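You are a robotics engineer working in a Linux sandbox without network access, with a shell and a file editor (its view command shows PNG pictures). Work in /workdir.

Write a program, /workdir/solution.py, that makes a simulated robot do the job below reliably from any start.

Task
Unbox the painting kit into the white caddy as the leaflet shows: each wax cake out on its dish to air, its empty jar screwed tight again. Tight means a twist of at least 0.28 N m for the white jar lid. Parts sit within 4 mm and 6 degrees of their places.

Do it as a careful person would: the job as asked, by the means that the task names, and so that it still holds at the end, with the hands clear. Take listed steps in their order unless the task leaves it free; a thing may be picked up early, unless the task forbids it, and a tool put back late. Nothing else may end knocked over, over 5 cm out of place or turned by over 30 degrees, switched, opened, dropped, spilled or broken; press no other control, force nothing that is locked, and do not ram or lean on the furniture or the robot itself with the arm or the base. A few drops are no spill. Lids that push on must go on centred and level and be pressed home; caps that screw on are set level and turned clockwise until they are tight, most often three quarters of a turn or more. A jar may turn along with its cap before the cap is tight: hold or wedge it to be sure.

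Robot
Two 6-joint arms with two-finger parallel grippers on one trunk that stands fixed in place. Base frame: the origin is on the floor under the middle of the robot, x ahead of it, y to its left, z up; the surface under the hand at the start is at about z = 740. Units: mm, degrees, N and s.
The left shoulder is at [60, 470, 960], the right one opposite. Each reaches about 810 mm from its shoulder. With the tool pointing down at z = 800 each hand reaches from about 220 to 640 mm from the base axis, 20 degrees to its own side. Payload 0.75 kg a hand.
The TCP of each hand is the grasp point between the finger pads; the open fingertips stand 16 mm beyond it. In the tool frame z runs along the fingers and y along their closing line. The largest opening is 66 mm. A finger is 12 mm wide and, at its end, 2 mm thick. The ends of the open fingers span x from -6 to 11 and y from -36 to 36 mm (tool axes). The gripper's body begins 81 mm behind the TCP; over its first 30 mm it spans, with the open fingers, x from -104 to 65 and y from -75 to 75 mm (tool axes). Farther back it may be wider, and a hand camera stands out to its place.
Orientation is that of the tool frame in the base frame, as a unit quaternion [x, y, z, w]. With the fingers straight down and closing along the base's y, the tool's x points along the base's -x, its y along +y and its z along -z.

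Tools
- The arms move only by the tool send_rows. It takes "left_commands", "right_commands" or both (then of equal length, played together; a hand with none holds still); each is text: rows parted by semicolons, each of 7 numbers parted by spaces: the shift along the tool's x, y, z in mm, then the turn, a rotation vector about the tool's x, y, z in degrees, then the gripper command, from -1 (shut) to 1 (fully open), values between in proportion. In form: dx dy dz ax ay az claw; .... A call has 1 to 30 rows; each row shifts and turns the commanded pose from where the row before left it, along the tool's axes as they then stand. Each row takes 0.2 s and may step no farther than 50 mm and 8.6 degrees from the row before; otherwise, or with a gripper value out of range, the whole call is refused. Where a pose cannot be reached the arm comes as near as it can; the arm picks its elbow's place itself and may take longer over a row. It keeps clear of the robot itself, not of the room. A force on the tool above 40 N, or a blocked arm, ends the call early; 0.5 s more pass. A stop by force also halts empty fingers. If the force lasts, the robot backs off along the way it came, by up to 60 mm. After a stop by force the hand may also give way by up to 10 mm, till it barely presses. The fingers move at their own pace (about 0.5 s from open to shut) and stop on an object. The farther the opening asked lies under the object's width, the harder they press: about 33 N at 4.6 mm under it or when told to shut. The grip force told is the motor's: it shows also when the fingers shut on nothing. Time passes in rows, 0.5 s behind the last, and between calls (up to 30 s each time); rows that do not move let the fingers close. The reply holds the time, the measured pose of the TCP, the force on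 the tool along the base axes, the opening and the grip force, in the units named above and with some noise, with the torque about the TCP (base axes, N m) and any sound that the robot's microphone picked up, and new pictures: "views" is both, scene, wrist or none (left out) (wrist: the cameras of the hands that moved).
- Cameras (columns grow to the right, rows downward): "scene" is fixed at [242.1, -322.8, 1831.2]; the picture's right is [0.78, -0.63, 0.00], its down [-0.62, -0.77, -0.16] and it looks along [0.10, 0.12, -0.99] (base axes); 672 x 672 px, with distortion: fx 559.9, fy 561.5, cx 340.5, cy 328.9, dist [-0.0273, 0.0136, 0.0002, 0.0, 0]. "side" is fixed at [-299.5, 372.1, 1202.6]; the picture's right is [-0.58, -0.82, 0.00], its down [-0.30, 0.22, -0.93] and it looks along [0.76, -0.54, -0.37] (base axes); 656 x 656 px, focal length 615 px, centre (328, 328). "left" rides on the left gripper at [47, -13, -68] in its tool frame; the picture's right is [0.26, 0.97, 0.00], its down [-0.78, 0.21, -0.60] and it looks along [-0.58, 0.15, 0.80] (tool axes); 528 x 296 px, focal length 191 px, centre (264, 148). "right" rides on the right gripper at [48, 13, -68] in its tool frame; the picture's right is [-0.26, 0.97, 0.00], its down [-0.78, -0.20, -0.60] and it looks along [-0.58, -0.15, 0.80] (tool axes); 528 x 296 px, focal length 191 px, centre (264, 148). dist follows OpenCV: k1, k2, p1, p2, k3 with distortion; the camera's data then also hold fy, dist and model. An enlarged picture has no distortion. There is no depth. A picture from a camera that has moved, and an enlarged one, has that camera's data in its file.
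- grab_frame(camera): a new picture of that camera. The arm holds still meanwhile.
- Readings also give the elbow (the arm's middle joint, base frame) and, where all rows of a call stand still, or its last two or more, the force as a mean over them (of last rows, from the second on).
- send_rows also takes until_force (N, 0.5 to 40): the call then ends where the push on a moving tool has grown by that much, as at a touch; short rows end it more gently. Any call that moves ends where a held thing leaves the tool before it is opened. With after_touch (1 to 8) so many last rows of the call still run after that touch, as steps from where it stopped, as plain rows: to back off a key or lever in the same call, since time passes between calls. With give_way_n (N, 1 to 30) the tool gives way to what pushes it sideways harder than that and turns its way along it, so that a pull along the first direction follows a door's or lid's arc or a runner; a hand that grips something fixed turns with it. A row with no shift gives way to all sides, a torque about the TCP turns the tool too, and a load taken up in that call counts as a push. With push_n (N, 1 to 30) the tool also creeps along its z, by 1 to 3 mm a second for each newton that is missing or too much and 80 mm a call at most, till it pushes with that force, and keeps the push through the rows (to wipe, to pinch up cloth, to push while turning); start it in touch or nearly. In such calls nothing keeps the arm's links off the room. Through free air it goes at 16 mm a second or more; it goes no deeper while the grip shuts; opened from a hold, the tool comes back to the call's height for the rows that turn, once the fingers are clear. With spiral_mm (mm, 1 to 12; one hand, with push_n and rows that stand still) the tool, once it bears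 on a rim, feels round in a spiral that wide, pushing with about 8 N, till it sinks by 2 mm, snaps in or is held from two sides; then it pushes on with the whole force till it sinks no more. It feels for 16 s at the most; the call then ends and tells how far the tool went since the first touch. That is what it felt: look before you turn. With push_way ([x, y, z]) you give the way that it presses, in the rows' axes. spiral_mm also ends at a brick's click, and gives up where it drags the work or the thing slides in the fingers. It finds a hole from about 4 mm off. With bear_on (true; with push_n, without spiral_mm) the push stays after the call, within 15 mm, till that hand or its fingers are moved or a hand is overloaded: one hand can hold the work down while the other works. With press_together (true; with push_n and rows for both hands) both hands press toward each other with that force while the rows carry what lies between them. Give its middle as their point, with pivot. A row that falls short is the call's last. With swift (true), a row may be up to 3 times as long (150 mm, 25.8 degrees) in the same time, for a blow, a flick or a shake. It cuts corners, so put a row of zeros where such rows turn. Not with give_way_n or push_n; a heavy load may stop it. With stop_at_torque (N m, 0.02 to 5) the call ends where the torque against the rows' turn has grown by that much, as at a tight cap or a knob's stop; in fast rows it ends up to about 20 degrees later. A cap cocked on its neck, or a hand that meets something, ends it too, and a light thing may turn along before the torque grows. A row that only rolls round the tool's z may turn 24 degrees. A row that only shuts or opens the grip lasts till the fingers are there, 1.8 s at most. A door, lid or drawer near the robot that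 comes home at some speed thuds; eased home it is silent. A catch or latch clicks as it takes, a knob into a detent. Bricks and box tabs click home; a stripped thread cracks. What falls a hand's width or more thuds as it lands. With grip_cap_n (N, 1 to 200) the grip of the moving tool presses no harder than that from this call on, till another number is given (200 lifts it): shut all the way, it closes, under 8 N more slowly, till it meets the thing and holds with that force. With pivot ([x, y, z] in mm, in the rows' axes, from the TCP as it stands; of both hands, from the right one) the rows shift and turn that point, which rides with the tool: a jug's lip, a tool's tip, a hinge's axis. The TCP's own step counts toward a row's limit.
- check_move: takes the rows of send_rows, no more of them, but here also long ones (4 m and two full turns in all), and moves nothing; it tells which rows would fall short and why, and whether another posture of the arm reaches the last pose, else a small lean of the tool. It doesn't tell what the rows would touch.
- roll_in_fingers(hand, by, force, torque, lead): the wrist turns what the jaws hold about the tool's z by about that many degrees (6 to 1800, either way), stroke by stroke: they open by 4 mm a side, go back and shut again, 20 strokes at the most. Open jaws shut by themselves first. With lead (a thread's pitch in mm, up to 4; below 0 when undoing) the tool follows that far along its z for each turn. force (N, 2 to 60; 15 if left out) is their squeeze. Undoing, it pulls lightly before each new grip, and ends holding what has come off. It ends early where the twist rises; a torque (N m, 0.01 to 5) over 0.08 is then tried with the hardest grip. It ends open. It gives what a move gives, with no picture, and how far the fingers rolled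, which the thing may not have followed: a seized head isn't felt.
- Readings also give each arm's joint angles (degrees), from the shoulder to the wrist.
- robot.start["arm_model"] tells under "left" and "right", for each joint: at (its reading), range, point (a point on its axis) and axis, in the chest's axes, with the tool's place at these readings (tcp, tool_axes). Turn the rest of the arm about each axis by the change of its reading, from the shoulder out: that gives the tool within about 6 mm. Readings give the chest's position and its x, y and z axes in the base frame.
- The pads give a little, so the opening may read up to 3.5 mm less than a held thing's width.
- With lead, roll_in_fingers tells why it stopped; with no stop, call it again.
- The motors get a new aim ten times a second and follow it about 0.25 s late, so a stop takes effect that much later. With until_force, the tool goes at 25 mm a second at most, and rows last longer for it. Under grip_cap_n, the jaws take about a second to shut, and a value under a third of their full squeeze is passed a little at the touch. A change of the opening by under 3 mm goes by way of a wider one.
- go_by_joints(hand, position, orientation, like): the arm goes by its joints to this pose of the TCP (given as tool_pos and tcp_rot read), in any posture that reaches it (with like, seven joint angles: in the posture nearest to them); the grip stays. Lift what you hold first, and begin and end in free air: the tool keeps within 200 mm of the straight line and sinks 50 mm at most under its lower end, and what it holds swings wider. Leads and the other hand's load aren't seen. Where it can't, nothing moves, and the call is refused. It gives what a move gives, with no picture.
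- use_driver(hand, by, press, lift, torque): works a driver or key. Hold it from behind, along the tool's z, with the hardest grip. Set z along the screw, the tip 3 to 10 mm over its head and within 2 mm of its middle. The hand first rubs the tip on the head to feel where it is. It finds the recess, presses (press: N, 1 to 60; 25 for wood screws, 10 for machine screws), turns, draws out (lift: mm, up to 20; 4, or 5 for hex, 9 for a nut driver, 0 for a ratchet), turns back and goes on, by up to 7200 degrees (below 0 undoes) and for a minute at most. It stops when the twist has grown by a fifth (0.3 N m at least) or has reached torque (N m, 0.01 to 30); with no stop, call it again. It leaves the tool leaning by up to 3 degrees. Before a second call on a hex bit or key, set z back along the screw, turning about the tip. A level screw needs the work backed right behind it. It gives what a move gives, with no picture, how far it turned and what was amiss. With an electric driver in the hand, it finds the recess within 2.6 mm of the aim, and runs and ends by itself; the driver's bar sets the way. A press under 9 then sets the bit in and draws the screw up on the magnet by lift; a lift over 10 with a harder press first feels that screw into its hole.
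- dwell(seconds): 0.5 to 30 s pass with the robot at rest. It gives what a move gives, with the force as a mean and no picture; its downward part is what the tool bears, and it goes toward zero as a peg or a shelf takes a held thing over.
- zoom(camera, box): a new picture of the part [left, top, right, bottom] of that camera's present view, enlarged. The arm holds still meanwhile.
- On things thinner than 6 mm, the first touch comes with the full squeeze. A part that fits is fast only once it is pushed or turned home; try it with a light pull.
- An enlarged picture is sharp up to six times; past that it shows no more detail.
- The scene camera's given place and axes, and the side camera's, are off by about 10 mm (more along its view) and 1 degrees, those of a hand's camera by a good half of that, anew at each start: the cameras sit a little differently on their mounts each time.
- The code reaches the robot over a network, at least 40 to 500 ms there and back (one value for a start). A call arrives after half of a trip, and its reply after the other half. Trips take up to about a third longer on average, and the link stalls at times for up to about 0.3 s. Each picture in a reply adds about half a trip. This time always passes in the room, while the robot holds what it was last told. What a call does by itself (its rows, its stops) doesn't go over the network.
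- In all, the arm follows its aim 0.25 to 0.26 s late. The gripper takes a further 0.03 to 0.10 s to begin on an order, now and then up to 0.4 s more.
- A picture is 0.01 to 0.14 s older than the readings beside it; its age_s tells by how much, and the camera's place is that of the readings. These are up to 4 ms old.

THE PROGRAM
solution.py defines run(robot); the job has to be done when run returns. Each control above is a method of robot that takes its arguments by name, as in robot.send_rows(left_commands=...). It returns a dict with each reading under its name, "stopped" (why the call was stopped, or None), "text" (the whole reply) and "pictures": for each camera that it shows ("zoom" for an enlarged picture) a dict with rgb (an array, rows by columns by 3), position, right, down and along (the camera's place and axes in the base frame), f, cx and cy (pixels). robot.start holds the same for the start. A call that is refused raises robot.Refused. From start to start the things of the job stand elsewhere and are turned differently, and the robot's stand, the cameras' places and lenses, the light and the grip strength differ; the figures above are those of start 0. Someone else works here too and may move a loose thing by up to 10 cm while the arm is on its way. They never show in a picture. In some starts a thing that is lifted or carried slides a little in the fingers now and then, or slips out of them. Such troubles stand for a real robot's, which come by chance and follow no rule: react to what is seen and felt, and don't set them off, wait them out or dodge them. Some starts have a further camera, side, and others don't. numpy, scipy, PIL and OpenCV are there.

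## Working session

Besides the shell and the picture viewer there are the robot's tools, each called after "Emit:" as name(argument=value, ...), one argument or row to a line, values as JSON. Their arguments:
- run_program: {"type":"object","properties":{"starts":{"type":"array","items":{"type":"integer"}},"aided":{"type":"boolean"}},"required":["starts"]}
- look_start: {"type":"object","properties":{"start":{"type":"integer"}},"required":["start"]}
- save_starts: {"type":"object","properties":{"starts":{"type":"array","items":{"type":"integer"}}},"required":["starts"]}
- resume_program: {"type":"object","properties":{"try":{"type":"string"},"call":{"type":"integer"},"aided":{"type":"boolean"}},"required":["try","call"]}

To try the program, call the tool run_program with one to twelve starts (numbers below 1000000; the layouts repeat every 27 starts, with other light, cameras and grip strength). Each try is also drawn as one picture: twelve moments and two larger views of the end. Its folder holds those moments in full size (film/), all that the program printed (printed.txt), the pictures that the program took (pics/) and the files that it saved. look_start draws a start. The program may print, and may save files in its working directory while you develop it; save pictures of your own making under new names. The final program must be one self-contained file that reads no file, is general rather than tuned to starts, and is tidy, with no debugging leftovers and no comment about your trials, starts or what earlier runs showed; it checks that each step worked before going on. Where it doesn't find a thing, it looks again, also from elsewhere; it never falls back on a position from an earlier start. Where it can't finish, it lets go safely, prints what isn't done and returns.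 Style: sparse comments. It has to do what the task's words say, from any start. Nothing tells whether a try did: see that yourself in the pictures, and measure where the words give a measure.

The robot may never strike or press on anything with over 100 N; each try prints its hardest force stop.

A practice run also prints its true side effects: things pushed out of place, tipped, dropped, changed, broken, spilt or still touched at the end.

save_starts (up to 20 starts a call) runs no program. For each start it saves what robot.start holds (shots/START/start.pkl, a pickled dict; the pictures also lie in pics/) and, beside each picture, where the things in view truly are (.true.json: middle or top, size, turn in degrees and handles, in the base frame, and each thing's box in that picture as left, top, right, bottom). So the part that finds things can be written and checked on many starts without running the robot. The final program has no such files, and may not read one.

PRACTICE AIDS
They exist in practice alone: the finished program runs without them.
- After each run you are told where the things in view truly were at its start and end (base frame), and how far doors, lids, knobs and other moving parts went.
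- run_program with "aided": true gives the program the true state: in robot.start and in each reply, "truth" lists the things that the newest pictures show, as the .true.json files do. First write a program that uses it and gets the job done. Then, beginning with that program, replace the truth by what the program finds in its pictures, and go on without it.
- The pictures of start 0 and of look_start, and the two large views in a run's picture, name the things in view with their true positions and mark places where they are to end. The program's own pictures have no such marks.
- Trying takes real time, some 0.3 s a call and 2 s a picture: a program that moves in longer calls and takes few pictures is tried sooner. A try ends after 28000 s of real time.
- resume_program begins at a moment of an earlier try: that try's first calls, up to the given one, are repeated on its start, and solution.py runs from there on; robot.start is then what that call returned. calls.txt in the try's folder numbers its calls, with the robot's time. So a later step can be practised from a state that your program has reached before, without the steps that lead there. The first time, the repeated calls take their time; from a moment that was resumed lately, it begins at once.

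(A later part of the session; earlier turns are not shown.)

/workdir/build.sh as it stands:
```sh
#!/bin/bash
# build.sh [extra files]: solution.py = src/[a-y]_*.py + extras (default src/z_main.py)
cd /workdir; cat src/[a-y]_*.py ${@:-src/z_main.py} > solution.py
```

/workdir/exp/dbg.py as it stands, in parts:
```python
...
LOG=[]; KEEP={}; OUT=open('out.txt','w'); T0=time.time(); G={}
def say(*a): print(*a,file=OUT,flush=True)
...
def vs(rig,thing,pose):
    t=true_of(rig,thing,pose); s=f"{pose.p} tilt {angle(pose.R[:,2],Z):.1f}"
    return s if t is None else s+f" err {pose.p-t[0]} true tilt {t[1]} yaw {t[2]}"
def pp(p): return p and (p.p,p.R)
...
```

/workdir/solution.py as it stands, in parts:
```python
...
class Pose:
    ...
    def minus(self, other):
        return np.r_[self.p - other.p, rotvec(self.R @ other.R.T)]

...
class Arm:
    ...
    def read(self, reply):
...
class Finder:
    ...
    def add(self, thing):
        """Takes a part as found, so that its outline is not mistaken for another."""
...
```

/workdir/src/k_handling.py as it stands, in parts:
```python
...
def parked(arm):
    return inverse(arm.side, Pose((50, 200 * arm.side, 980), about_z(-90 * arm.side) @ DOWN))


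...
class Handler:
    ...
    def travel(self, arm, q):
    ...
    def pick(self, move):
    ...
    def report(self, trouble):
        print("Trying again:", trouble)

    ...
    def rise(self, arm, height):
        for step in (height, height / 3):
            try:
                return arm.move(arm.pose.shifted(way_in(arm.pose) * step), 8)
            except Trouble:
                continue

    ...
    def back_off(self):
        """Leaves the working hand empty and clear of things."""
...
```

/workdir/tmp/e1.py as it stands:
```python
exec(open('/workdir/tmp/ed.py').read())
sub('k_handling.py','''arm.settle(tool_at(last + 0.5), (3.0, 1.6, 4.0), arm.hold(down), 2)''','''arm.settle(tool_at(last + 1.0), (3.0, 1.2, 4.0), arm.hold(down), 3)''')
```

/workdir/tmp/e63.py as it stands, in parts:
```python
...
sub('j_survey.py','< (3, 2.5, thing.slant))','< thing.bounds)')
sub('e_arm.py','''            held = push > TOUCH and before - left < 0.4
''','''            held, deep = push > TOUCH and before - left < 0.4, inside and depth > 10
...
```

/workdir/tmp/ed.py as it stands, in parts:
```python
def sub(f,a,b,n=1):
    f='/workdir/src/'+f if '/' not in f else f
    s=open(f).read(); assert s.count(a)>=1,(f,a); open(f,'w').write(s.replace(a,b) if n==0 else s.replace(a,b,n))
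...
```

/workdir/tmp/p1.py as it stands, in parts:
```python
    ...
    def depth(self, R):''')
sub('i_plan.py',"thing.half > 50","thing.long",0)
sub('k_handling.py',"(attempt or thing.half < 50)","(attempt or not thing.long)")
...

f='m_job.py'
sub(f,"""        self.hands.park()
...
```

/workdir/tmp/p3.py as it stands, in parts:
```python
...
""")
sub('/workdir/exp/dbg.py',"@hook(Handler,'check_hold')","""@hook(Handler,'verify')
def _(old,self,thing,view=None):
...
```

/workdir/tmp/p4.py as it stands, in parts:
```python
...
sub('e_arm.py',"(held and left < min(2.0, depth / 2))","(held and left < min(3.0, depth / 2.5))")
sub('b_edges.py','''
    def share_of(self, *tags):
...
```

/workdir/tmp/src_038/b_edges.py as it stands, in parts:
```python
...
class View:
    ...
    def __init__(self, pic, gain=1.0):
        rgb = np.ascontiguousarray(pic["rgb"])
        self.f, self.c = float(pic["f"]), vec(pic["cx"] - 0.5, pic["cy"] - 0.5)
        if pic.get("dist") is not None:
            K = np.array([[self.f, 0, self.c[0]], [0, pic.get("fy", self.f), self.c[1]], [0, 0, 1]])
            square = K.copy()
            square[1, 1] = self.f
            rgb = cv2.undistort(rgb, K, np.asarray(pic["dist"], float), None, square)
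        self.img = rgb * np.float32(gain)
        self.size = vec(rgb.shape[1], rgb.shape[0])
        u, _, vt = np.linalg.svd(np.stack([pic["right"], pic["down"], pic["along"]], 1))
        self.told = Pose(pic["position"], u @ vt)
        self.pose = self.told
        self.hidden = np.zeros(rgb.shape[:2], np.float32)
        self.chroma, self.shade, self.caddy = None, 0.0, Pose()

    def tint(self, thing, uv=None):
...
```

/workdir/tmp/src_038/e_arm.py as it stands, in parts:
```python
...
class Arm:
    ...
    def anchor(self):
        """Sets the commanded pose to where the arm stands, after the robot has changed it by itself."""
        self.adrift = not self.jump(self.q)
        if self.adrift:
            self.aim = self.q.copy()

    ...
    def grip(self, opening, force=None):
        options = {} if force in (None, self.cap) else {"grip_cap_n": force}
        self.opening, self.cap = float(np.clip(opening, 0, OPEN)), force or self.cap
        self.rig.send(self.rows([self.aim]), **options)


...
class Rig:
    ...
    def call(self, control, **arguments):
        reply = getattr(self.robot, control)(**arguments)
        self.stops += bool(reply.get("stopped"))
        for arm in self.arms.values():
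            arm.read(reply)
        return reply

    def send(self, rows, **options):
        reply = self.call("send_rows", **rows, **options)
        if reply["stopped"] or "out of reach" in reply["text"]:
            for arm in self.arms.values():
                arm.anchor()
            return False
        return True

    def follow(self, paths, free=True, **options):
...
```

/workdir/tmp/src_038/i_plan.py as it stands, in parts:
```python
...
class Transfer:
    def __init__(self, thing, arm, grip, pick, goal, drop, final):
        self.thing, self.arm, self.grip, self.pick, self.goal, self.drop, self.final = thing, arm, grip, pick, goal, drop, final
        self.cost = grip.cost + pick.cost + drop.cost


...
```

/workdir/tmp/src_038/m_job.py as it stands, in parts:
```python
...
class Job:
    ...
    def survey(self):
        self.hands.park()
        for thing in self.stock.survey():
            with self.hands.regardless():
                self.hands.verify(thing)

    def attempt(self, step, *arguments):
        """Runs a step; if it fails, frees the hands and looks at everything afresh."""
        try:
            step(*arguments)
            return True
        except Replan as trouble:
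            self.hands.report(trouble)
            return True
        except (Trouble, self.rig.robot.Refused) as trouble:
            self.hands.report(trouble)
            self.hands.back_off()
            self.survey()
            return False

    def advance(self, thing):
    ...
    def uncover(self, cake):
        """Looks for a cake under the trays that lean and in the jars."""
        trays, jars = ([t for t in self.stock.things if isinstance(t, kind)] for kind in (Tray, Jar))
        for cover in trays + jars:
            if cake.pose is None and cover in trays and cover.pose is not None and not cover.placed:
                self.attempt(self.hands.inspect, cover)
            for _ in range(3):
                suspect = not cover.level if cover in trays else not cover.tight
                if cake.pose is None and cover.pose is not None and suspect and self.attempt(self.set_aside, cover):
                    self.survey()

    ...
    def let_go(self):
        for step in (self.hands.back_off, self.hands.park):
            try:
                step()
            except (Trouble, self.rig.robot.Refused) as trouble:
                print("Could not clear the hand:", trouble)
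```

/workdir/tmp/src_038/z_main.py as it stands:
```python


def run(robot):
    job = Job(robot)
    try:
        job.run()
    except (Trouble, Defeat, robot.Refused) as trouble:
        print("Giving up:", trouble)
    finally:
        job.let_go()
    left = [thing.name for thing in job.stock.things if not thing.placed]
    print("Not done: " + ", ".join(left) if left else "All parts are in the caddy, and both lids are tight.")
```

```bash
cd /workdir && cat src/k_handling.py
```

```text
# ---------------------------------------------------------------- picking up and setting down

class Replan(Trouble):
    """Things are not quite as the plan took them to be."""


def parked(arm):
    return inverse(arm.side, Pose((50, 200 * arm.side, 980), about_z(-90 * arm.side) @ DOWN))


def joint_line(arm, goal):
    return [arm.q + (goal - arm.q) * share for share in eased(np.abs(goal - arm.q).max() / 5)]


class Handler:
    def __init__(self, rig, stock):
        self.rig, self.stock, self.planner, self.active = rig, stock, stock.planner, None

    def travel(self, arm, q):
        if q is None:
            raise Trouble("the %s arm cannot reach that far" % arm.name)
        for _ in range(2):
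            if arm.adrift:
                arm.anchor()
            path = self.planner.route(arm, q)
            straight = [k for k, p in enumerate(path[:-1]) if abs(p[4]) < 9]
            first, last = (straight[0], straight[-1] + 1) if straight else (len(path), len(path))
            legs = (arm.follow, path[:first]), (lambda rest: arm.cross(rest[0]), path[last:]), (arm.follow, path[last + 1:])
            stops = self.rig.stops
            if all(go(leg) for go, leg in legs if leg):
                return
            if self.rig.stops > stops:
                break
        raise Trouble("the %s arm was stopped on its way" % arm.name)

    def park(self):
        if self.active:
            self.travel(self.active, parked(self.active))
            self.active = None

    def use(self, arm):
        if self.active is not arm:
            self.park()
            self.active = arm
        for attempt in range(3):
            if arm.known:
                return
            self.calibrate(arm, attempt)
        if not arm.known:
            raise Trouble("the %s hand's camera does not show the caddy" % arm.name)

    def make_known(self, arm):
        if not arm.known:
            self.use(arm)

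    def within_reach(self, arm, tool):
        """Joint angles for a tool pose, drawn toward the shoulder as far as need be."""
        inward = unit((self.rig.from_base(shoulder(arm.side)) - tool.p) * (1, 1, 0))
        options = (arm.joints_for(tool.shifted(15 * k * inward)) for k in range(30))
        return next((q for q in options if q is not None and q[2] > 45), None)

    def calibrate(self, arm, attempt):
        s = arm.side
        self.travel(arm, self.within_reach(arm, Pose((-70 + 20 * attempt, (60 + 25 * attempt) * s, 960), about_z(-30 * s) @ DOWN)))
        views = []
        for opening in (40, OPEN):
            arm.grip(opening)
            views.append((arm.picture((144, 70, 384, 204)), arm.width))
        if not arm.learn_mount(views):
            return
        view = self.stock.look(arm)
        if view.fixed:
            arm.gain = arm.gain * self.rig.site.colour_gain([view])
            self.travel(arm, self.within_reach(arm, Pose((-110, 120 * s, 890), about_z(-80 * s) @ about_y(10) @ DOWN)))
            self.stock.look(arm)

    def peer(self, arm, point, tilt=26, turn=0):
        """A close view of a point, from the side of the arm's shoulder."""
        self.use(arm)
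        arm.opening = OPEN
        R = about_z(heading(self.rig.from_base(shoulder(arm.side)) - point) + turn) @ about_y(tilt) @ DOWN
        self.travel(arm, self.within_reach(arm, Pose(vec(*point[:2], max(point[2] + 12, 770)) - R @ (-11, 0, 160), R)))
        return self.stock.look(arm)

    def nearer_arm(self, point):
        return min(self.rig.arms.values(), key=lambda arm: norm(self.rig.from_base(shoulder(arm.side)) - point))

    def inspect(self, thing):
        """Takes a close look at a part and at what lies next to it."""
        view = self.peer(self.nearer_arm(thing.pose.p), thing.pose.p)
        self.examine(thing, view, 100)
        self.stock.review_neighbours(thing, view)

    def verify(self, thing, view=None):
        """Makes sure that a part is where it was left, if need be by views from other sides."""
        arm = self.active or self.nearer_arm(thing.pose.p)
        others = (self.peer(arm, thing.pose.p, tilt + 24 * thing.long, turn) for tilt, turn in ((30, 0), (22, 25), (22, -25)))
        for view in itertools.chain([view] if view else [], others):
            sighting = self.stock.seek(thing, view, 40)
            if sighting.quality > 0.55 and (sighting.shown > 0.35 or norm(sighting.pose.p - thing.pose.p) < 4):
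                self.stock.note(thing, sighting)
                thing.placed = self.stock.is_home(thing)
                return
        thing.pose, thing.placed = None, False
        raise Trouble("the %s is not where it should be" % thing.name)

    def sweep(self, thing):
        """Searches the table with the hands' cameras."""
        for y, x in itertools.product((340, 170, 0, -170, -340), (-110, 110)):
            point = vec(x, y, BOARD)
            finder = self.stock.finder(self.peer(self.nearer_arm(point), point), point)
            found = finder.find(thing, self.stock.places_near(point, 175), 6)
            if found and found[0].quality > 0.62:
                return self.stock.note(thing, found[0])

    def move(self, arm, target, step=12.0):
        stops = self.rig.stops
        arrived = arm.move(target, step)
        arm.check_free(stops)
        if not arrived:
            raise Trouble("the %s arm cannot reach that far" % arm.name)

    def holds(self, arm, width):
        return max(width - 4.5, 0.4 * width) < arm.width < width + 1.2

    def pick(self, move):
        arm, thing, grip, tool = move.arm, move.thing, move.grip, move.pick.tool
        self.use(arm)
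        arm.opening = move.pick.opening
        planned = thing.pose
        self.travel(arm, arm.joints_for(tool.shifted(way_in(tool) * hover_height(thing, planned, tool)), move.pick.q))
        for stage in range(2):
            view = self.stock.look(arm)
            again = self.stock.recheck(thing, view) if stage else None
            if again and again.level and again.quality > 0.55:
                self.stock.note(thing, again)
            elif not again or again.shown > 0.3:
                self.examine(thing, view, 10 if stage else 100)
            if stage == 0 and self.stock.is_home(thing):
                thing.placed = True
                raise Replan("the %s is in its place already" % thing.name)
            self.confirm(thing, planned)
            tool = aligned(thing, thing.pose, grip.pose, tool)
            if stage == 0:
                over = tool.shifted(way_in(tool) * (hover_height(thing, planned, tool) - 21))
                self.move(arm, over)
                arm.settle(over, (1.3, 3.0, 1.5), PAD_POINT, 3)
                self.move(arm, tool, 5)
            if arm.settle(tool, (2.0, 2.0, 2.0) if stage == 0 else (1.1, 1.0, 1.5), PAD_POINT, 3) > 2 and stage:
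                arm.settle(tool, (1.6, 1.5, 2.2), PAD_POINT, 3)
        arm.grip(0, thing.squeeze)
        if not self.holds(arm, grip.width):
            arm.grip(move.pick.opening)
            self.stock.lose(thing)
            raise Trouble("the fingers missed the %s" % thing.name)
        arm.load, arm.hold = thing, centred(thing, arm.pose.inv() * thing.pose, grip)
        arm.held_width, arm.origin, thing.placed = arm.width, thing.pose if thing.level else None, False
        thing.surprises, thing.doubted = 0, False
        way = self.planner.lift_way(thing, self.planner.obstacles(thing))[0]
        self.move(arm, arm.pose.shifted(way * 30), 7)

    def nudge(self, cake):
        plan = self.planner.nudge(cake)
        if plan is None:
            raise Trouble("the fingers cannot get at the %s" % cake.name)
        (arm, tool, stroke), planned = plan, cake.pose
        self.use(arm)
        arm.opening = 0
        self.travel(arm, arm.joints_for(tool.shifted(30 * Z)))
        self.examine(cake, self.stock.look(arm), 100)
        self.confirm(cake, planned)
        tool = tool.shifted((cake.pose.p - planned.p) * (1, 1, 0))
        for height, within in ((9, (0.8, 2.0, 1.5)), (0, (1.5, 1.2, 2.0))):
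            self.move(arm, tool.shifted(height * Z), 5)
            arm.settle(tool.shifted(height * Z), within, (PAD_X, 0, TIP), 4)
        self.move(arm, tool.shifted(stroke), 2)
        self.move(arm, tool.shifted(0.8 * stroke + 30 * Z), 6)
        self.inspect(cake)

    def confirm(self, thing, planned):
        """Calls a pick off if the part is not as planned; every other large change is first checked from above."""
        change = departure(thing, planned)
        if change > 20:
            thing.doubted = not thing.doubted
            if thing.doubted:
                thing.pose = None
                raise Trouble("the %s has moved" % thing.name)
        if change > 3 + thing.surprises:
            thing.surprises += 1
            raise Replan("the %s is not where it was thought to be" % thing.name)

    def examine(self, thing, view, reach):
        sighting = self.stock.seek(thing, view, reach)
        if sighting.quality < 0.45:
            self.stock.lose(thing)
            raise Trouble("the %s is not to be seen" % thing.name)
        self.stock.note(thing, sighting)

    def still_holds(self, arm):
        return arm.width > arm.held_width - np.clip(0.25 * arm.held_width, 1.0, 8.0)

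    def check_hold(self, arm, margin=0.3):
        """Looks where the hand is, and how the part sits in it; a slide must fit better by the margin to be believed."""
        thing = arm.load
        view = self.stock.look(arm)
        if not self.still_holds(arm):
            raise Trouble("the %s slipped out of the fingers" % thing.name)
        tool, around = view.tool, self.planner.obstacles(thing)
        pose = tool * arm.hold
        axes, pad = np.kron(np.eye(2), tool.R), Pose(tool(PAD_POINT))

        def fit(start, shift, lean):
            lever = np.eye(6)
            lever[:3, 3:] = np.radians(np.cross(np.eye(3), start.p - pad.p)).T
            spread = lever @ axes * vec(shift, 0.2, shift, 0.6 * lean + 0.2, lean, 0.6 * lean + 0.2)
            return Sighting(thing, view, around, start, without_spin(thing, start.R, spread @ spread.T), 2.0 + shift)

        best = fit(pose, 0.5, 0.35)
        slides = ([pose.shifted(-h * way_in(tool)) for h in np.arange(2.5, 8 + 36 * thing.long, 2.5)], 0.7, 0.5, margin / 3), \
                 ([pad.nudged(np.r_[0, 0, 0, a * tool.R[:, 1]]) * pad.inv() * pose for a in (-10, -5, 0, 5, 10)], 0.7, 3, margin * 0.7), \
                 ([pose.nudged(axes @ vec(x, 0, z, 0, a, 0)) for x, z, a in SLIDES], 3, 4, margin)
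        for starts, shift, lean, need in slides:
            if best.share < 0.97 - need:
                other = max((fit(s, shift, lean) for s in starts), key=lambda s: s.evidence)
                if other.share > best.share + need and other.evidence > best.evidence * (1 + need) + 2:
                    best = other
        if best.share > 0.4:
            arm.hold = tool.inv() * best.pose
        self.last_hold = best
        return view

    def place(self, move):
        arm, thing, goal = move.arm, move.thing, move.goal
        sink = thing.sink if move.final else 0.0
        down = -goal.R[2] * thing.depth(goal.R)

        def tool_at(height):
            return aligned(thing, goal.shifted(Z * height), arm.hold.inv(), move.drop.tool)

        self.travel(arm, arm.joints_for(tool_at(sink + 24), move.drop.q))
        view = self.check_hold(arm)
        if move.final and not self.stock.caddy_stands(view):
            raise Trouble("the caddy is not where it was")
        for attempt in range(4):
            self.move(arm, tool_at(sink + 7), 7)
            self.check_hold(arm, 0.12 if attempt else 0.3)
            tips = min(tool_at(0)(finger_section(s, arm.width, 0))[:, 2].min() for s in (1, -1))
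            last = max(0.3, goal(down)[2] + sink + 1.3 - tips)
            leeway = (thing.play, (sink - last) * min(thing.slack + 0.06 * attempt, 0.42)) if move.final else (2.0, 8.0)
            way_down = tool_at(last), arm.hold(down), sink - last - thing.taper * move.final, *leeway
            done = arm.ease_in(*way_down)
            on_rim = (arm.pose.p - tool_at(sink).p)[2] > -2.5
            if not done and sink > 4 and (attempt or on_rim and not thing.long) and self.still_holds(arm):
                arm.feel_in(-Z)
                done = arm.ease_in(*way_down)
            if done or not self.still_holds(arm):
                break
            self.move(arm, tool_at(sink + 14), 7)
        else:
            raise Trouble("the %s does not go into its place" % thing.name)
        if last > 1:
            arm.settle(tool_at(last + 1.0), (3.0, 1.2, 4.0), arm.hold(down), 3)
        self.release(arm, move.drop.opening, goal)
        if thing.long and move.final:
            arm.grip(OPEN)
        self.verify(thing, self.stock.look(arm))

    def release(self, arm, opening, pose):
        thing = arm.load
        arm.grip(opening)
        arm.load, thing.pose, thing.level = None, aligned(thing, pose, Pose(), arm.pose * arm.hold), True
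        self.move(arm, arm.pose.shifted(way_in(arm.pose) * hover_height(thing, pose, arm.pose)), 8)

    def report(self, trouble):
        print("Trying again:", trouble)

    @contextlib.contextmanager
    def regardless(self):
        try:
            yield
        except Trouble as trouble:
            self.report(trouble)

    def rise(self, arm, height):
        for step in (height, height / 3):
            try:
                return arm.move(arm.pose.shifted(way_in(arm.pose) * step), 8)
            except Trouble:
                continue

    def set_down(self, arm):
        """Puts what the hand holds back where it came from, or else on a free spot."""
        thing = arm.load
        obstacles, grip = self.planner.obstacles(thing), Grip(Z, 0, 0, arm.width + 1)
        grip.pose = arm.hold.inv()
        spots = [s for lean in thing.leans[:1] + thing.lying for s in self.planner.free_spots(thing, obstacles, lean, True)]
        if arm.origin and self.planner.room_round(thing, arm.origin, self.planner.bodies(thing)) > 5:
            spots.append(arm.origin)
        stops = [(self.planner.stop(arm, thing, spot, grip, obstacles, 60), spot) for spot in spots]
        stops = [(stop.cost + 10 * (spot is not arm.origin), k, stop, spot) for k, (stop, spot) in enumerate(stops) if stop]
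        if not stops:
            raise Trouble("there is no room to set the %s down" % thing.name)
        stop, spot = min(stops)[2:]
        self.place(Transfer(thing, arm, grip, stop, spot, stop, False))

    def back_off(self):
        """Leaves the working hand empty and clear of things."""
        arm = self.active
        for attempt in range(3):
            if arm is None or arm.load is None or not self.still_holds(arm):
                break
            with self.regardless():
                if arm.pose.p[2] < 850:
                    self.rise(arm, 30)
                return self.set_down(arm)
        if arm is not None:
            if arm.load is not None and self.still_holds(arm):
                self.lower_till_touch(arm)
            if arm.load is not None:
                arm.load.pose, arm.load = None, None
            if arm.opening < arm.width + 1:
                arm.grip(arm.width + 10)
            self.rise(arm, 35)

    def lower_till_touch(self, arm):
        """Brings what the hand holds down on the board in front of the caddy."""
        part = arm.pose * arm.hold
        spot = self.rig.site.poses["caddy"]((-137, np.clip(part.p[1], -120, 120), max(part.p[2], 860)))
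        with self.regardless():
            self.travel(arm, arm.joints_for(arm.pose.shifted(spot - part.p), arm.q))
        drop = (arm.pose * arm.hold)(arm.load.solids.skin(10))[:, 2].min() - BOARD
        with self.regardless():
            arm.move(arm.pose.shifted(-Z * drop), 5, free=False, until_force=6)

    def transfer(self, move):
        if isinstance(move.thing, Jar) and not move.thing.tight and move.grip.tilt < 60:
            return Screwing(self, move).run()
        self.pick(move)
        self.place(move)


PAD_POINT = (PAD_X, 0, TIP - 5)
SLIDES = [(x, z, a) for x, z in ((0, 0), (5, 0), (-5, 0), (0, 5), (0, -4)) for a in (0, 12, -12)]


def departure(thing, planned):
    """How far a part has shifted or turned from where the plan had it, in millimetres and degrees alike."""
    turn = angle(thing.pose.R[:, 0], planned.R[:, 0]) if thing.period else 0.0
    return max(norm(thing.pose.p - planned.p), 0.75 * angle(thing.pose.R[:, 2], planned.R[:, 2]), 0.75 * min(turn, 180 - turn))


def centred(thing, hold, grip):
    """A part's pose in the tool frame once the fingers have squared it up."""
    meant = aligned(thing, Pose(), grip.pose, hold.inv()).inv()
    turn = swing(hold.R @ meant.R[1], Y)
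    return Pose((hold.p[0], meant.p[1], hold.p[2]), turn @ hold.R)
```

```bash
cd /workdir && cat src/l_jars.py
```

```text
# ---------------------------------------------------------------- the jars' lids

TIGHT = 0.39
PITCH = 3.0
ON_GLASS = Pose((-PAD_X, 0, -TIP - 3.5))
AXIS_POINT = ON_GLASS.inv().p
MOUTH_POINT = AXIS_POINT + 12 * Z
FEELING = [r * flat(a) for r, step in ((0.0, 180), (1.2, 50), (2.2, 30), (3.2, 24)) for a in range(0, 360, step)]


class Defeat(Exception):
    """The job cannot be finished."""


class Screwing:
    """One hand holds a jar by its lid, while the other takes the glass from below and turns it."""

    def __init__(self, hands, move):
        self.hands, self.move, self.stock, self.rig = hands, move, hands.stock, hands.rig
        self.jar, self.holder = move.thing, move.arm
        self.turner = next(arm for arm in self.rig.arms.values() if arm is not self.holder)

    def run(self):
        self.hands.make_known(self.turner)
        self.hands.pick(self.move)
        self.holder.grip(0, 200)
        self.holder.held_width = self.holder.width
        try:
            cake = self.cake_inside(self.meet())
            if cake:
                self.empty(cake)
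            self.tighten()
        finally:
            self.withdraw()
        self.jar.tight = cake is None or cake.pose is not None
        if cake:
            self.hands.set_down(self.holder)
        else:
            self.hands.place(self.move)

    def fits(self, arm, q):
        if q is None or (q < Q_LOW + 8).any() or (q > Q_HIGH - 8).any() or abs(q[4]) < 18:
            return False
        return self.stock.planner.wrist_room(self.rig.from_base * chain(arm.side, q)[0]) > WRIST_ROOM

    def postures(self):
        """Poses and joint angles at which the hands face each other, their fingers in line and the jar's mouth raised."""
        options = []
        for x, y, z, turn, spin in itertools.product((-137, -60), (0, 70), (1070, 1110), (-25, 0, 25), range(0, 360, 15)):
            middle = self.rig.site.poses["caddy"]((x, self.rig.from_base.p[1] + y * self.holder.side, z))
            pose = Pose(middle, about_z(90 * self.holder.side + turn) @ about_y(62) @ about_z(spin))
            lid = pose * self.holder.hold.inv()
            for flip in (0, 180):
                glass = aligned(self.jar, pose, ON_GLASS, lid * Pose(R=about_z(flip)))
                stops = (self.holder, lid), (self.turner, glass), (self.turner, glass * Pose(-Z * 80))
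                qs = [arm.joints_for(tool, exact=False) for arm, tool in stops]
                if all(self.fits(arm, q) for (arm, _), q in zip(stops, qs)):
                    options.append((wrist_strain(qs[0]) + wrist_strain(qs[1]), len(options), lid, glass, qs[:2]))
        if not options:
            raise Trouble("the hands cannot meet at the jar")
        return min(options)[2:]

    def glass(self, back=0.0, like=None):
        """The turning hand's pose on the glass, or so far behind it."""
        return aligned(self.jar, self.holder.pose * self.holder.hold, Pose(-Z * back) * ON_GLASS, like or self.turner.pose)

    def meet(self):
        """Brings the hands together, and gives a view of the jar from below."""
        hands, holder, turner = self.hands, self.holder, self.turner
        lid, glass, (q_lid, q_glass) = self.postures()
        hands.travel(holder, holder.joints_for(lid, q_lid))
        hands.check_hold(holder, 0.4)
        turner.opening = 56
        hands.travel(turner, turner.joints_for(self.glass(80, glass), q_glass))
        hands.move(turner, self.glass(30, glass))
        return turner.picture()

    def cake_inside(self, view):
        """The missing cake that shows through the glass, if any."""
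        uv = view.project((self.holder.pose * self.holder.hold)(np.mgrid[-9:10:3, -9:10:3, -8:-7].reshape(3, -1).T))
        shares = {view.tint(t, uv).mean(): t for t in self.stock.things if isinstance(t, Cake) and t.pose is None}
        return shares[max(shares)] if shares and max(shares) > 0.35 else None

    def take_glass(self):
        turner = self.turner
        if turner.opening > 0:
            if norm(self.glass().p - turner.pose.p) > 12:
                turner.settle(self.glass(22), (1.5, 2.0, 2.0), AXIS_POINT, 3)
                self.hands.move(turner, self.glass(), 5)
            turner.settle(self.glass(), (1.1, 1.2, 1.5), AXIS_POINT, 4)
        turner.grip(0, 200)
        if not 34.5 < turner.width < 40.5 or not self.hands.still_holds(self.holder):
            raise Trouble("the second hand missed the jar")

    def twist(self):
        """The torque between the hands, as the mean of what both arms read."""
        return (self.holder.torque - self.turner.torque) @ self.turner.told.R[:, 2] / 2

    def roll(self, by, step, pitch=0.0, start=None):
        """Turns the hand about the jar's axis."""
        turner, path, start = self.turner, [self.turner.q], start or self.turner.pose
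        for turn in np.linspace(0, by, int(abs(by) / step) + 2)[1:]:
            path.append(turner.joints_for(along_thread(start, turn, pitch), path[-1]))
        turner.follow(path[1:], False)

    def screw_on(self, start):
        """Turns the glass on in short steps, till it binds or the wrist is at its end."""
        for turn in range(0, int(self.room(1)), 6):
            if self.twist() > 0.22:
                return
            self.roll(6, 7, PITCH, along_thread(start, turn, PITCH))

    def room(self, way):
        """How many degrees the turning hand can still roll this way."""
        return 162 + way * self.turner.side * self.turner.q[5]

    def regrip(self, way):
        """Lets go of the glass, rolls back behind it as far as the wrist goes, and takes hold again."""
        turner = self.turner
        turner.grip(56)
        self.hands.move(turner, turner.pose * Pose(-Z * 28))
        self.hands.check_hold(self.holder, 0.4)
        self.roll(-way * self.room(-way), 7.5, start=self.glass(28))
        self.take_glass()

    def strain(self):
        """Twists in small steps; tells whether the twist reached its mark before the glass had turned much."""
        turner, first, readings = self.turner, self.turner.q[5], [0.0]
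        while abs(turner.q[5] - first) < 14 and len(readings) < 30:
            step = 0.0 if readings[-1] > TIGHT else float(np.clip(8 * (TIGHT - readings[-1]), 0.7, 2.0))
            self.rig.send(turner.rows([turner.aim - np.eye(6)[5] * turner.side * step]))
            readings.append(self.twist())
            if min(readings[-2:]) > TIGHT - 0.04 and np.mean(readings[-2:]) > TIGHT:
                return turner.width > 34.5
        return False

    def tighten(self):
        for _ in range(9):
            if self.room(1) < 30:
                self.regrip(1)
            else:
                self.take_glass()
            if self.strain():
                return
            self.screw_on(self.turner.pose)
            self.turner.grip(48)
        raise Trouble("the lid does not get tight")

    def gap(self):
        """How far the glass has been drawn from the lid."""
        return -((self.holder.pose * self.holder.hold).inv() * self.turner.pose)(AXIS_POINT)[2]

    def comes_off(self):
        """Pulls lightly at the glass; if the thread holds, the hand goes back."""
        turner, before, pose = self.turner, self.gap(), self.turner.pose
        turner.move(pose * Pose(-Z * 12), 3, free=False)
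        if self.gap() > before + 3:
            return True
        turner.move(pose, 3, free=False)
        return False

    def unscrew(self):
        """Takes the glass off the lid; gives the turning hand's pose, seen from the other, at which the thread begins."""
        turner = self.turner
        self.roll(self.room(1), 7.5)
        self.take_glass()
        for _ in range(5):
            gap = self.gap()
            self.roll(-20, 2.0)
            self.roll(-self.room(-1), 7, PITCH)
            if turner.width < 34.5:
                break
            seat = self.holder.pose.inv() * turner.pose * Pose(Z * (self.gap() - gap - 0.8))
            if self.comes_off():
                return seat
            self.regrip(-1)
        raise Trouble("the jar does not open")

    def pouring(self, spot, turn, spin, obstacles):
        """The cost and the joint angles of tipping the glass over a spot, as low as the hand allows."""
        turner, path, heights = self.turner, [self.turner.q], []
        shape = np.vstack([hand_shape(turner.side, 38)[0][::4], ON_GLASS.inv()(cylinder(20, -15, 13).skin(10))])
        way = about_z(heading(spot - self.rig.from_base(shoulder(turner.side))) + turn)
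        for pitch in np.linspace(80, 145, 12):
            R = way @ about_y(pitch) @ about_z(spin)
            tool = Pose(spot - R @ MOUTH_POINT, R)
            points = tool(shape)
            height = spot[2] + 9 - points[:, 2].min()
            while obstacles.distance(points + Z * height).min() < 8:
                height += 5
            q = turner.joints_for(tool.shifted(Z * height), path[-1] * (1, 1, 1, 1, 1, bool(heights)), False)
            if not self.fits(turner, q):
                return NEVER, None
            path.append(q)
            heights.append(height)
        if min(turner.true_pose(q).R[2, 2] for q in np.linspace(*path[:2], 9)) < 0.12:
            return NEVER, None
        return np.mean(heights[4:]) / 6 + np.mean([wrist_strain(q) for q in path]), path[1:]

    def way_to_pour(self):
        planner, cake = self.stock.planner, self.stock.things[0]
        obstacles = planner.obstacles(self.jar)
        spots = planner.free_spots(cake, obstacles, 0, True, 22)
        ways = [self.pouring(s.p - Z * cake.half, turn, spin, obstacles.near(s.p, 300))
                for s in spots for turn in (-50, -25, 25, 50) for spin in (0, 90, -90)]
        cost, path = min(ways, key=lambda w: w[0], default=(NEVER, None))
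        if cost == NEVER:
            raise Trouble("there is no room to empty the jar")
        return path

    def pour(self, path):
        self.hands.travel(self.turner, path[0])
        self.turner.follow([q for a, b in zip(path, path[1:]) for q in np.linspace(a, b, 3)[1:]] + path[-1:] * 5, False)

    def empty(self, cake):
        """Opens the jar, tips the cake out at a free spot, and sets the glass back on its lid."""
        hands, holder, turner = self.hands, self.holder, self.turner
        path = self.way_to_pour()
        seat = self.unscrew()
        q_lid, q_glass, axis, self.jar.pose = holder.q, turner.q, turner.pose.R[:, 2], None
        with hands.regardless():
            hands.move(turner, turner.pose.shifted(-35 * axis), 6)
            hands.move(holder, holder.pose.shifted(60 * axis))
            hands.travel(holder, parked(holder))
            for _ in range(2):
                if cake.pose is None:
                    self.pour(path)
                    hands.rise(turner, 70)
                    hands.travel(turner, parked(turner))
                    self.stock.survey()
        for lean in (0, 0), (0, 0), (0, 3), (0, -3), (3, 0), (-3, 0), (0, 0):
            with hands.regardless():
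                return self.close(seat * Pose(MOUTH_POINT).nudged(vec(0, 0, 0, *lean, 0)) * Pose(-MOUTH_POINT), q_lid, q_glass)
        self.abandon()

    def engage(self, seat):
        """Guides the glass into its lid, feeling round on the rim with a light push; tells whether it reached the thread."""
        holder, turner, offsets = self.holder, self.turner, iter(FEELING)
        at_rest, offset, felt, inside = [holder.force], np.zeros(3), False, 0
        for _ in range(70):
            miss, axis = turner.miss(holder.pose * seat * Pose(offset), MOUTH_POINT), turner.pose.R[:, 2]
            left = miss[:3] @ axis
            at_rest += [holder.force] * int(left > 8)
            push, off = (holder.force - np.mean(at_rest, 0)) @ axis, miss[:3] - left * axis
            inside = (inside + 1) * (left < 3.5)
            if left < 0.7 or inside > 4:
                return True
            advance = min(left + 0.5, 2.0) if inside or left > 8 else float(np.clip(0.45 * (2.2 - push), -0.8, 1.0))
            turner.creep(MOUTH_POINT, np.r_[(0.3 if inside else 0.8) * off + advance * axis, 0.4 * miss[3:]], (0.45, 0.45, 0.6))
            felt = felt or (left < 8 and push > 1.5)
            if felt and not inside:
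                offset = next(offsets, None)
                if offset is None:
                    break
        return False

    def close(self, seat, q_lid, q_glass):
        """Sets the glass on its lid, and turns it till the thread holds."""
        hands, holder, turner = self.hands, self.holder, self.turner
        if norm(holder.q - q_lid) > 10:
            hands.travel(holder, q_lid)
        if norm(turner.q[:5] - q_glass[:5]) > 15:
            hands.travel(turner, turner.joints_for(holder.pose * seat * Pose(-Z * 70), q_glass))
        hands.move(turner, holder.pose * seat * Pose(-Z * 18), 6)
        if not self.engage(seat):
            raise Trouble("the glass does not go into its lid")
        left = (turner.pose.inv() * holder.pose * seat).p[2]
        self.screw_on(turner.pose * Pose(Z * (left + 2.5)))
        if self.room(1) > 30 or self.comes_off():
            self.roll(-self.room(-1) - 8, 7, PITCH)
            raise Trouble("the lid's thread did not catch squarely")

    def abandon(self):
        """Lays the glass down, and leaves the other hand to do the same with the lid."""
        hands, holder, turner = self.hands, self.holder, self.turner
        holder.hold = holder.hold * Pose(Z * 19)
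        hands.move(turner, turner.pose * Pose(-Z * 35), 6)
        hands.travel(holder, parked(holder))
        self.pour(self.way_to_pour())
        turner.grip(56)
        raise Defeat("the jar cannot be closed again")

    def withdraw(self):
        turner = self.turner
        if norm(turner.q - parked(turner)) > 10:
            turner.grip(56)
            self.hands.move(turner, turner.pose * Pose(-Z * 75))
            self.hands.travel(turner, parked(turner))


def along_thread(tool, turn, pitch):
    return tool * ON_GLASS.inv() * Pose(Z * pitch * turn / 360, about_z(turn)) * ON_GLASS


def wrist_strain(q):
    return norm(q[3:] / (60, 70, 110)) ** 2
```

```bash
cd /workdir && cat exp/dbg.py | head -120; cat exp/full.py; cat tmp/s.sh; cat > tmp/unused.py <<'EOF'
import ast,re,sys,collections
src=open(sys.argv[1]).read(); t=ast.parse(src)
names=collections.Counter(re.findall(r'[A-Za-z_]\w*',src))
defs=set()
for n in ast.walk(t):
    if isinstance(n,(ast.FunctionDef,ast.ClassDef)): defs.add(n.name)
    elif isinstance(n,ast.Name) and isinstance(n.ctx,ast.Store): defs.add(n.id)
    elif isinstance(n,ast.Attribute) and isinstance(n.ctx,ast.Store): defs.add(n.attr)
loads=collections.Counter()
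for n in ast.walk(t):
    if isinstance(n,ast.Name) and isinstance(n.ctx,ast.Load): loads[n.id]+=1
    elif isinstance(n,ast.Attribute) and isinstance(n.ctx,ast.Load): loads[n.attr]+=1
print('never loaded:',sorted(d for d in defs if not loads[d] and not d.startswith('__')))
for f in ast.walk(t):
    if isinstance(f,ast.FunctionDef):
        st={n.id for n in ast.walk(f) if isinstance(n,ast.Name) and isinstance(n.ctx,ast.Store)}|{a.arg for a in f.args.args}
        ld={n.id for n in ast.walk(f) if isinstance(n,ast.Name) and isinstance(n.ctx,ast.Load)}
        u=st-ld-{'_','self'}
        if u: print(f.name,f.lineno,u)
print('longest line',max(len(l) for l in src.splitlines()), sum(len(l)>140 for l in src.splitlines()))
EOF
./build.sh && python3 tmp/unused.py solution.py
```

```text
import pickle, time, traceback
np.set_printoptions(suppress=True,linewidth=200,precision=2)
LOG=[]; KEEP={}; OUT=open('out.txt','w'); T0=time.time(); G={}
def say(*a): print(*a,file=OUT,flush=True)
_call=Rig.call
def call(self,control,**k):
    r=_call(self,control,**k)
    LOG.append(dict(c=control,k=k,r=dict(r),aim={n:a.aim.copy() for n,a in self.arms.items()},q={n:a.q.copy() for n,a in self.arms.items()},pose={n:(a.pose.p,a.pose.R) for n,a in self.arms.items()}))
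    if control=='zoom' and k['camera']=='scene': LOG[-1]['r'].pop('pictures')
    if 'time' in r: self.time=r['time']
    if r.get('truth'): self.truth=r['truth']
    if control in ('send_rows','go_by_joints','roll_in_fingers') and extra(r): say('   !',len(LOG),control,extra(r))
    return r
Rig.call=call; Rig.time=0; Rig.truth=None
KNOWN=('stops so far','hardest press','time','left_','right_','chest','left joints','right joints','taken')
def extra(r): return [t for t in r['text'].split('\n') if t.strip() and not t.startswith(KNOWN)]
def st(a,tag):
    say(tag,'t',a.rig.time,'p',a.pose.p,'lead',a.aim-a.q,'F',a.force,a.torque,'w',a.width)
def save():
    pickle.dump(LOG,open('log.pkl','wb')); pickle.dump(KEEP,open('keep.pkl','wb')); say('real',time.time()-T0)
def hook(cls,name):
    def deco(f):
        old=getattr(cls,name)
        setattr(cls,name,lambda self,*a,**k: f(old,self,*a,**k))
    return deco
def true_of(rig,thing,pose):
    if not rig.truth or 'C' not in G: return None
    key={'jar':'wax jar','lilac tray':'tray','wax cake':'cake'}.get(thing.noun,thing.noun)
    c=[t for t in rig.truth if key in t['name'] and 'lid' not in t['name'] and (not thing.colour or thing.colour in t['name'])]
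    if not c: return None
    t=min(c,key=lambda t:norm(np.array(t['centre'])-G['C']-pose.p))
    return np.array(t['centre'])-G['C']+pose.R[:,2]*1.5*(thing.noun=='jar'),t['tilt'],t['yaw']
def vs(rig,thing,pose):
    t=true_of(rig,thing,pose); s=f"{pose.p} tilt {angle(pose.R[:,2],Z):.1f}"
    return s if t is None else s+f" err {pose.p-t[0]} true tilt {t[1]} yaw {t[2]}"
def pp(p): return p and (p.p,p.R)
@hook(Arm,'look')
def _(old,self,*a,**k):
    b=self.pose; v=old(self,*a,**k); LOG[-1].update(cam=pp(v.pose),tool=pp(v.tool),width=self.width,fixed=v.fixed,gain=self.gain,arm=self.name)
    if 'job' in G: LOG[-1].update(things=[(pp(t.pose),t.level) for t in G['job'].stock.things],site={n:pp(p) for n,p in self.rig.site.poses.items()},hold=pp(self.hold),load=self.load and G['job'].stock.things.index(self.load))
    say('  look',len(LOG),self.name,'' if v.fixed else 'NOT FIXED',self.pose.minus(b),'F',self.force); return v
@hook(Arm,'settle')
def _(old,self,target,*a,**k):
    n=len(LOG); m=target.minus(self.pose); e=old(self,target,*a,**k); say('  settle',m[:3],'->',target.minus(self.pose),round(e,1),'in',len(LOG)-n,'F',self.force); return e
@hook(Arm,'grip')
def _(old,self,*a,**k):
    r=old(self,*a,**k); say('  grip',len(LOG),a,self.width,'F',self.force); return r
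@hook(Inventory,'survey')
def _(old,self):
    m=self.overhead.mosaic
    def mosaic(*a,**k):
        v=m(*a,**k); G['v']=v; return v
    self.overhead.mosaic=mosaic; R=old(self); del self.overhead.mosaic; v=G['v']
    n=len([k for k in KEEP if k.startswith('survey')])
    KEEP[f'survey{n}']=dict(img=cv2.imencode('.jpg',np.clip(v.img,0,255).astype(np.uint8),[1,97])[1],hidden=np.packbits(v.hidden>0),f=v.f,c=v.c,pose=pp(v.pose),things=[(pp(t.pose),t.level) for t in self.things],foreign=self.planner.foreign,truth=self.rig.truth,call=len(LOG))
    if 'C' not in G:
        c=self.overhead.base_frame().inv().p; G['C']=np.round((c-[20,-5,0])/50)*50*[1,1,0]+[20,-5,0]
    say('SURVEY',len(LOG),'t',self.rig.time,'C',G['C'],[(n,p.p) for n,p in self.rig.site.poses.items() if p is not FIXTURES[n][0]])
    for t in self.things: say('    ',t.name,t.pose and vs(self.rig,t,t.pose),'placed'*t.placed,'UNCLEAR'*(t in R))
    return R
@hook(Inventory,'seek')
def _(old,self,thing,view,reach):
    s=old(self,thing,view,reach); LOG[-1].setdefault('sights',[]).append((self.things.index(thing),pp(s.pose)))
    say('  seek',thing.name,f'q {s.quality:.2f} shown {s.shown:.2f} tint {s.tint:.2f}',vs(self.rig,thing,s.pose),'' if s.level else 'LEANS'); return s
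@hook(Handler,'verify')
def _(old,self,thing,view=None):
    n=len(LOG)
    try: old(self,thing,view)
    finally:
        if len(LOG)>n: say('VERIFIED',n,len(LOG),thing.name,thing.placed)
@hook(Handler,'check_hold')
def _(old,self,arm,*a):
    h=arm.hold; v=old(self,arm,*a); s=self.last_hold; LOG[-1].setdefault('sights',[]).append((self.stock.things.index(arm.load),pp(s.pose)))
    say('  hold',f'q {s.quality:.2f} shown {s.shown:.2f}','d',arm.hold.minus(h),'w',arm.width,vs(self.rig,arm.load,arm.pose*arm.hold)); return v
def ttilt(T): return f"{angle(T.R[:,2],-Z)*np.sign(T.R[2,0]):.0f}"
@hook(Handler,'transfer')
def _(old,self,m):
    say('TRANSFER',len(LOG),'t',self.rig.time,'real',int(time.time()-T0),m.thing.name,m.arm.name,ttilt(m.pick.tool),ttilt(m.drop.tool),m.thing.pose.p,'->',m.goal.p,'final'*m.final,f'{m.pick.cost:.0f}+{m.drop.cost:.0f}','q',m.pick.q.round(),m.drop.q.round())
    old(self,m); say('  =>','placed' if m.thing.placed else 'down',misplacement(m.thing,m.thing.pose,m.goal))
@hook(Arm,'ease_in')
def _(old,self,target,point,*a):
    n=len(LOG); r=old(self,target,point,*a)
    say('  ease',r,a,' '.join('(%.1f %.1f %.1f F%.0f)'%(*(Pose(*e['pose'][self.name])(point)-target(point)),e['r'].get(self.name+'_ft_force',[0,0,0])[2]) for e in LOG[n-1:]))
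    return r
@hook(Handler,'report')
def _(old,self,t): say('TROUBLE',len(LOG),type(t).__name__,t)
@hook(Job,'__init__')
def _(old,self,robot): old(self,robot); G['job']=self
def guarded(f):
    def run(robot):
        try: f(robot)
        except BaseException: say('CRASH',traceback.format_exc()[-600:]); print('CRASH')
        finally: save()
    return run
@hook(Screwing,'strain')
def _(old,self):
    n=len(LOG); r=old(self); k=self.turner.name; h=self.holder.name; z=self.turner.told.R[:,2]
    say('  strain',r,'w',self.turner.width,[(round(e['q'][k][5].item(),1),round(-(np.array(e['r'][k+'_ft_torque'])@z).item(),2),round((np.array(e['r'][h+'_ft_torque'])@z).item(),2)) for e in LOG[n-1:] if k+'_ft_torque' in e['r'] and h+'_ft_torque' in e['r']]); return r
@hook(Screwing,'roll')
def _(old,self,*a,**k):
    r=old(self,*a,**k)
    if a[0]==6: G.setdefault('tw',[]).append(int(100*self.twist())); return
    say('  roll',len(LOG),np.round(a[:2],1),'q5',self.turner.q[5].round(1),'tw',round(self.twist(),2),'w',self.turner.width,'rel',((self.holder.pose*self.holder.hold).inv()*self.turner.pose)(AXIS_POINT),'F',self.turner.force); return r
@hook(Screwing,'screw_on')
def _(old,self,start):
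    old(self,start); say('  screw',len(LOG),'q5',self.turner.q[5].round(1),'rel',((self.holder.pose*self.holder.hold).inv()*self.turner.pose)(AXIS_POINT),*G.pop('tw',[]))
@hook(Screwing,'gap')
def _(old,self):
    r=old(self); say('  gap',len(LOG),round(r,1),self.turner.force,self.holder.force); return r
@hook(Screwing,'cake_inside')
def _(old,self,view):
    self.view=view; r=old(self,view); uv=self.view.project((self.holder.pose*self.holder.hold)(np.mgrid[-9:10:3,-9:10:3,-8:-7].reshape(3,-1).T))
    say('  inside',r and r.name,[round(float(self.view.tint(t,uv).mean()),2) for t in self.stock.things[:2]],self.view.sample(uv).mean(0),'q',self.holder.q.round(),self.turner.q.round()); return r

@hook(Screwing,'engage')
def _(old,self,seat):
    n=len(LOG); R=old(self,seat); k=self.turner.name; h=self.holder.name
    say('  engage',R,' '.join('(%.1f %.1f %.1f)'%tuple(((Pose(*e['pose'][h])*seat).inv()*Pose(*e['pose'][k]))(AXIS_POINT+Z*12)-AXIS_POINT-Z*12) for e in LOG[n-1:]))
    return R
_run=run
@guarded
def run(robot):
    _run(robot)
    job=G['job']; say('END',job.rig.time,len(LOG),[t.name for t in job.stock.things if not t.placed])
#!/bin/bash
# s.sh RUNPREFIX: short digest of each try
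for d in /workdir/runs/$1*; do echo "== $(basename $d) $(tail -1 $d/printed.txt | cut -c1-100)"; grep -h "^TROUBLE\|^   !\|CRASH\|Error\|^END\|FELT\|VERIFIED\|engage False\|ease False\|=> down\|NOT FIXED" $d/out.txt | grep -v "\[.hardest press" | grep -v "NOT FIXED" | grep -v "\['stops so far: [0-9]*'\]\|went since" | sed 's/; the commanded pose.*//; s/NOT FIXED.*/NOT FIXED/' | cut -c1-${2:-110}; done
never loaded: ['_', 'last_hold']
tint 1170 {'light', 'shade'}
on_rim 1189 {'goal'}
tint 1327 {'shade'}
back_off 2297 {'attempt'}
longest line 150 6
```

```bash
cd /workdir && cp -r src tmp/src_038b && cat > tmp/e90.py <<'EOF'
exec(open('/workdir/tmp/ed.py').read())
sub('k_handling.py','''        self.last_hold = best
''','')
sub('k_handling.py','''        for attempt in range(3):
            if arm is None or arm.load is None''','''        for _ in range(3):
            if arm is None or arm.load is None''')
sub('i_plan.py','''        self.cost = grip.cost + pick.cost + drop.cost
''','''        self.cost = self.total = grip.cost + pick.cost + drop.cost
''')
sub('b_edges.py','''        self.chroma, self.shade, self.caddy = None, 0.0, Pose()
''','''        self.chroma, self.shade, self.caddy, self.tool, self.fixed = None, 0.0, Pose(), None, False
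''')
sub('e_arm.py','''        reply = self.call("send_rows", **rows, **options)
        if reply["stopped"] or "out of reach" in reply["text"]:
            for arm in self.arms.values():
                arm.anchor()
            return False
        return True
''','''        with contextlib.suppress(self.robot.Refused):
            reply = self.call("send_rows", **rows, **options)
            if not reply["stopped"] and "out of reach" not in reply["text"]:
                return True
        for arm in self.arms.values():
            arm.anchor()
        return False
''')
sub('m_job.py','''        except (Trouble, self.rig.robot.Refused) as trouble:
            self.hands.report(trouble)
            self.hands.back_off()
            self.survey()
            return False
''','''        except (Trouble, self.rig.robot.Refused, ValueError) as trouble:
            self.hands.report(trouble)
            self.hands.back_off()
            self.survey()
            return False
''')
sub('k_handling.py','''        if self.active:
            self.travel(self.active, parked(self.active))
            self.active = None
''','''        arm = self.active
        if arm:
            try:
                self.travel(arm, parked(arm))
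            except Trouble as trouble:
                self.report(trouble)
                self.rise(arm, 60)
                self.travel(arm, parked(arm))
            self.active = None
''')
sub('z_main.py','''    except (Trouble, Defeat, robot.Refused) as trouble:
        print("Giving up:", trouble)
    finally:
        job.let_go()
''','''    except Exception as trouble:
        print("Giving up:", trouble)
    job.let_go()
''')
sub('m_job.py','''            except (Trouble, self.rig.robot.Refused) as trouble:
                print("Could not clear''','''            except (Trouble, self.rig.robot.Refused, ValueError) as trouble:
                print("Could not clear''')
EOF
python3 tmp/e90.py && python3 - <<'EOF'
p='/workdir/exp/dbg.py'; s=open(p).read()
a=s.index("    h=arm.hold; v=old(self,arm,*a); s=self.last_hold"); b=s.index("def ttilt")
s=s[:a]+"""    h=arm.hold; v=old(self,arm,*a); LOG[-1].setdefault('sights',[]).append((self.stock.things.index(arm.load),pp(v.tool*arm.hold)))
    say('  hold','d',arm.hold.minus(h),'w',arm.width,vs(self.rig,arm.load,arm.pose*arm.hold)); return v
"""+s[b:]
open(p,'w').write(s)
EOF
./build.sh && python3 tmp/unused.py solution.py && awk 'length>140{print FILENAME":"FNR": "$0}' src/*.py; python3 -c "import solution"
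```

```text
never loaded: ['_']
tint 1171 {'light', 'shade'}
on_rim 1190 {'goal'}
tint 1328 {'shade'}
longest line 150 6
src/e_arm.py:243:                 fit = lsq_linear(A, b, (np.r_[np.where(way < 0, -9, -1e-6), -9, -9, -9], np.r_[np.where(way > 0, 9, 1e-6), 9, 9, 9]), "bvls")
src/h_detect.py:128:         starts = [first.pose] + [first.pose.nudged(np.r_[0, 0, 4, 17 * flat(a)]) for a in range(0, 360, 60) if level and thing.leans[0] == 0]
src/i_plan.py:230:         for arm, bearing, gap, tilt, turn in itertools.product(self.rig.arms.values(), range(0, 360, 6), (19, 20, 21), (0, 15, -15), (90, -90)):
src/i_plan.py:232:             off, tool = wrap(bearing + 180 - way), Pose(cake.pose.p) * Grip(gap * flat(bearing), tilt, down_to(-1, tilt), 0, turn=bearing + turn).pose
src/i_plan.py:237:                             for solids, shift in ((crowd, 0), (crowd, 4 * Z), (crowd, 25 * Z), (obstacles, stroke / 2), (obstacles, stroke)))
src/j_survey.py:113:             doubts = thing.level, not finder.is_propped(thing, s.pose), finder.overlap(thing, s.pose) > finder.overlap(thing, thing.pose) + 2.5
```

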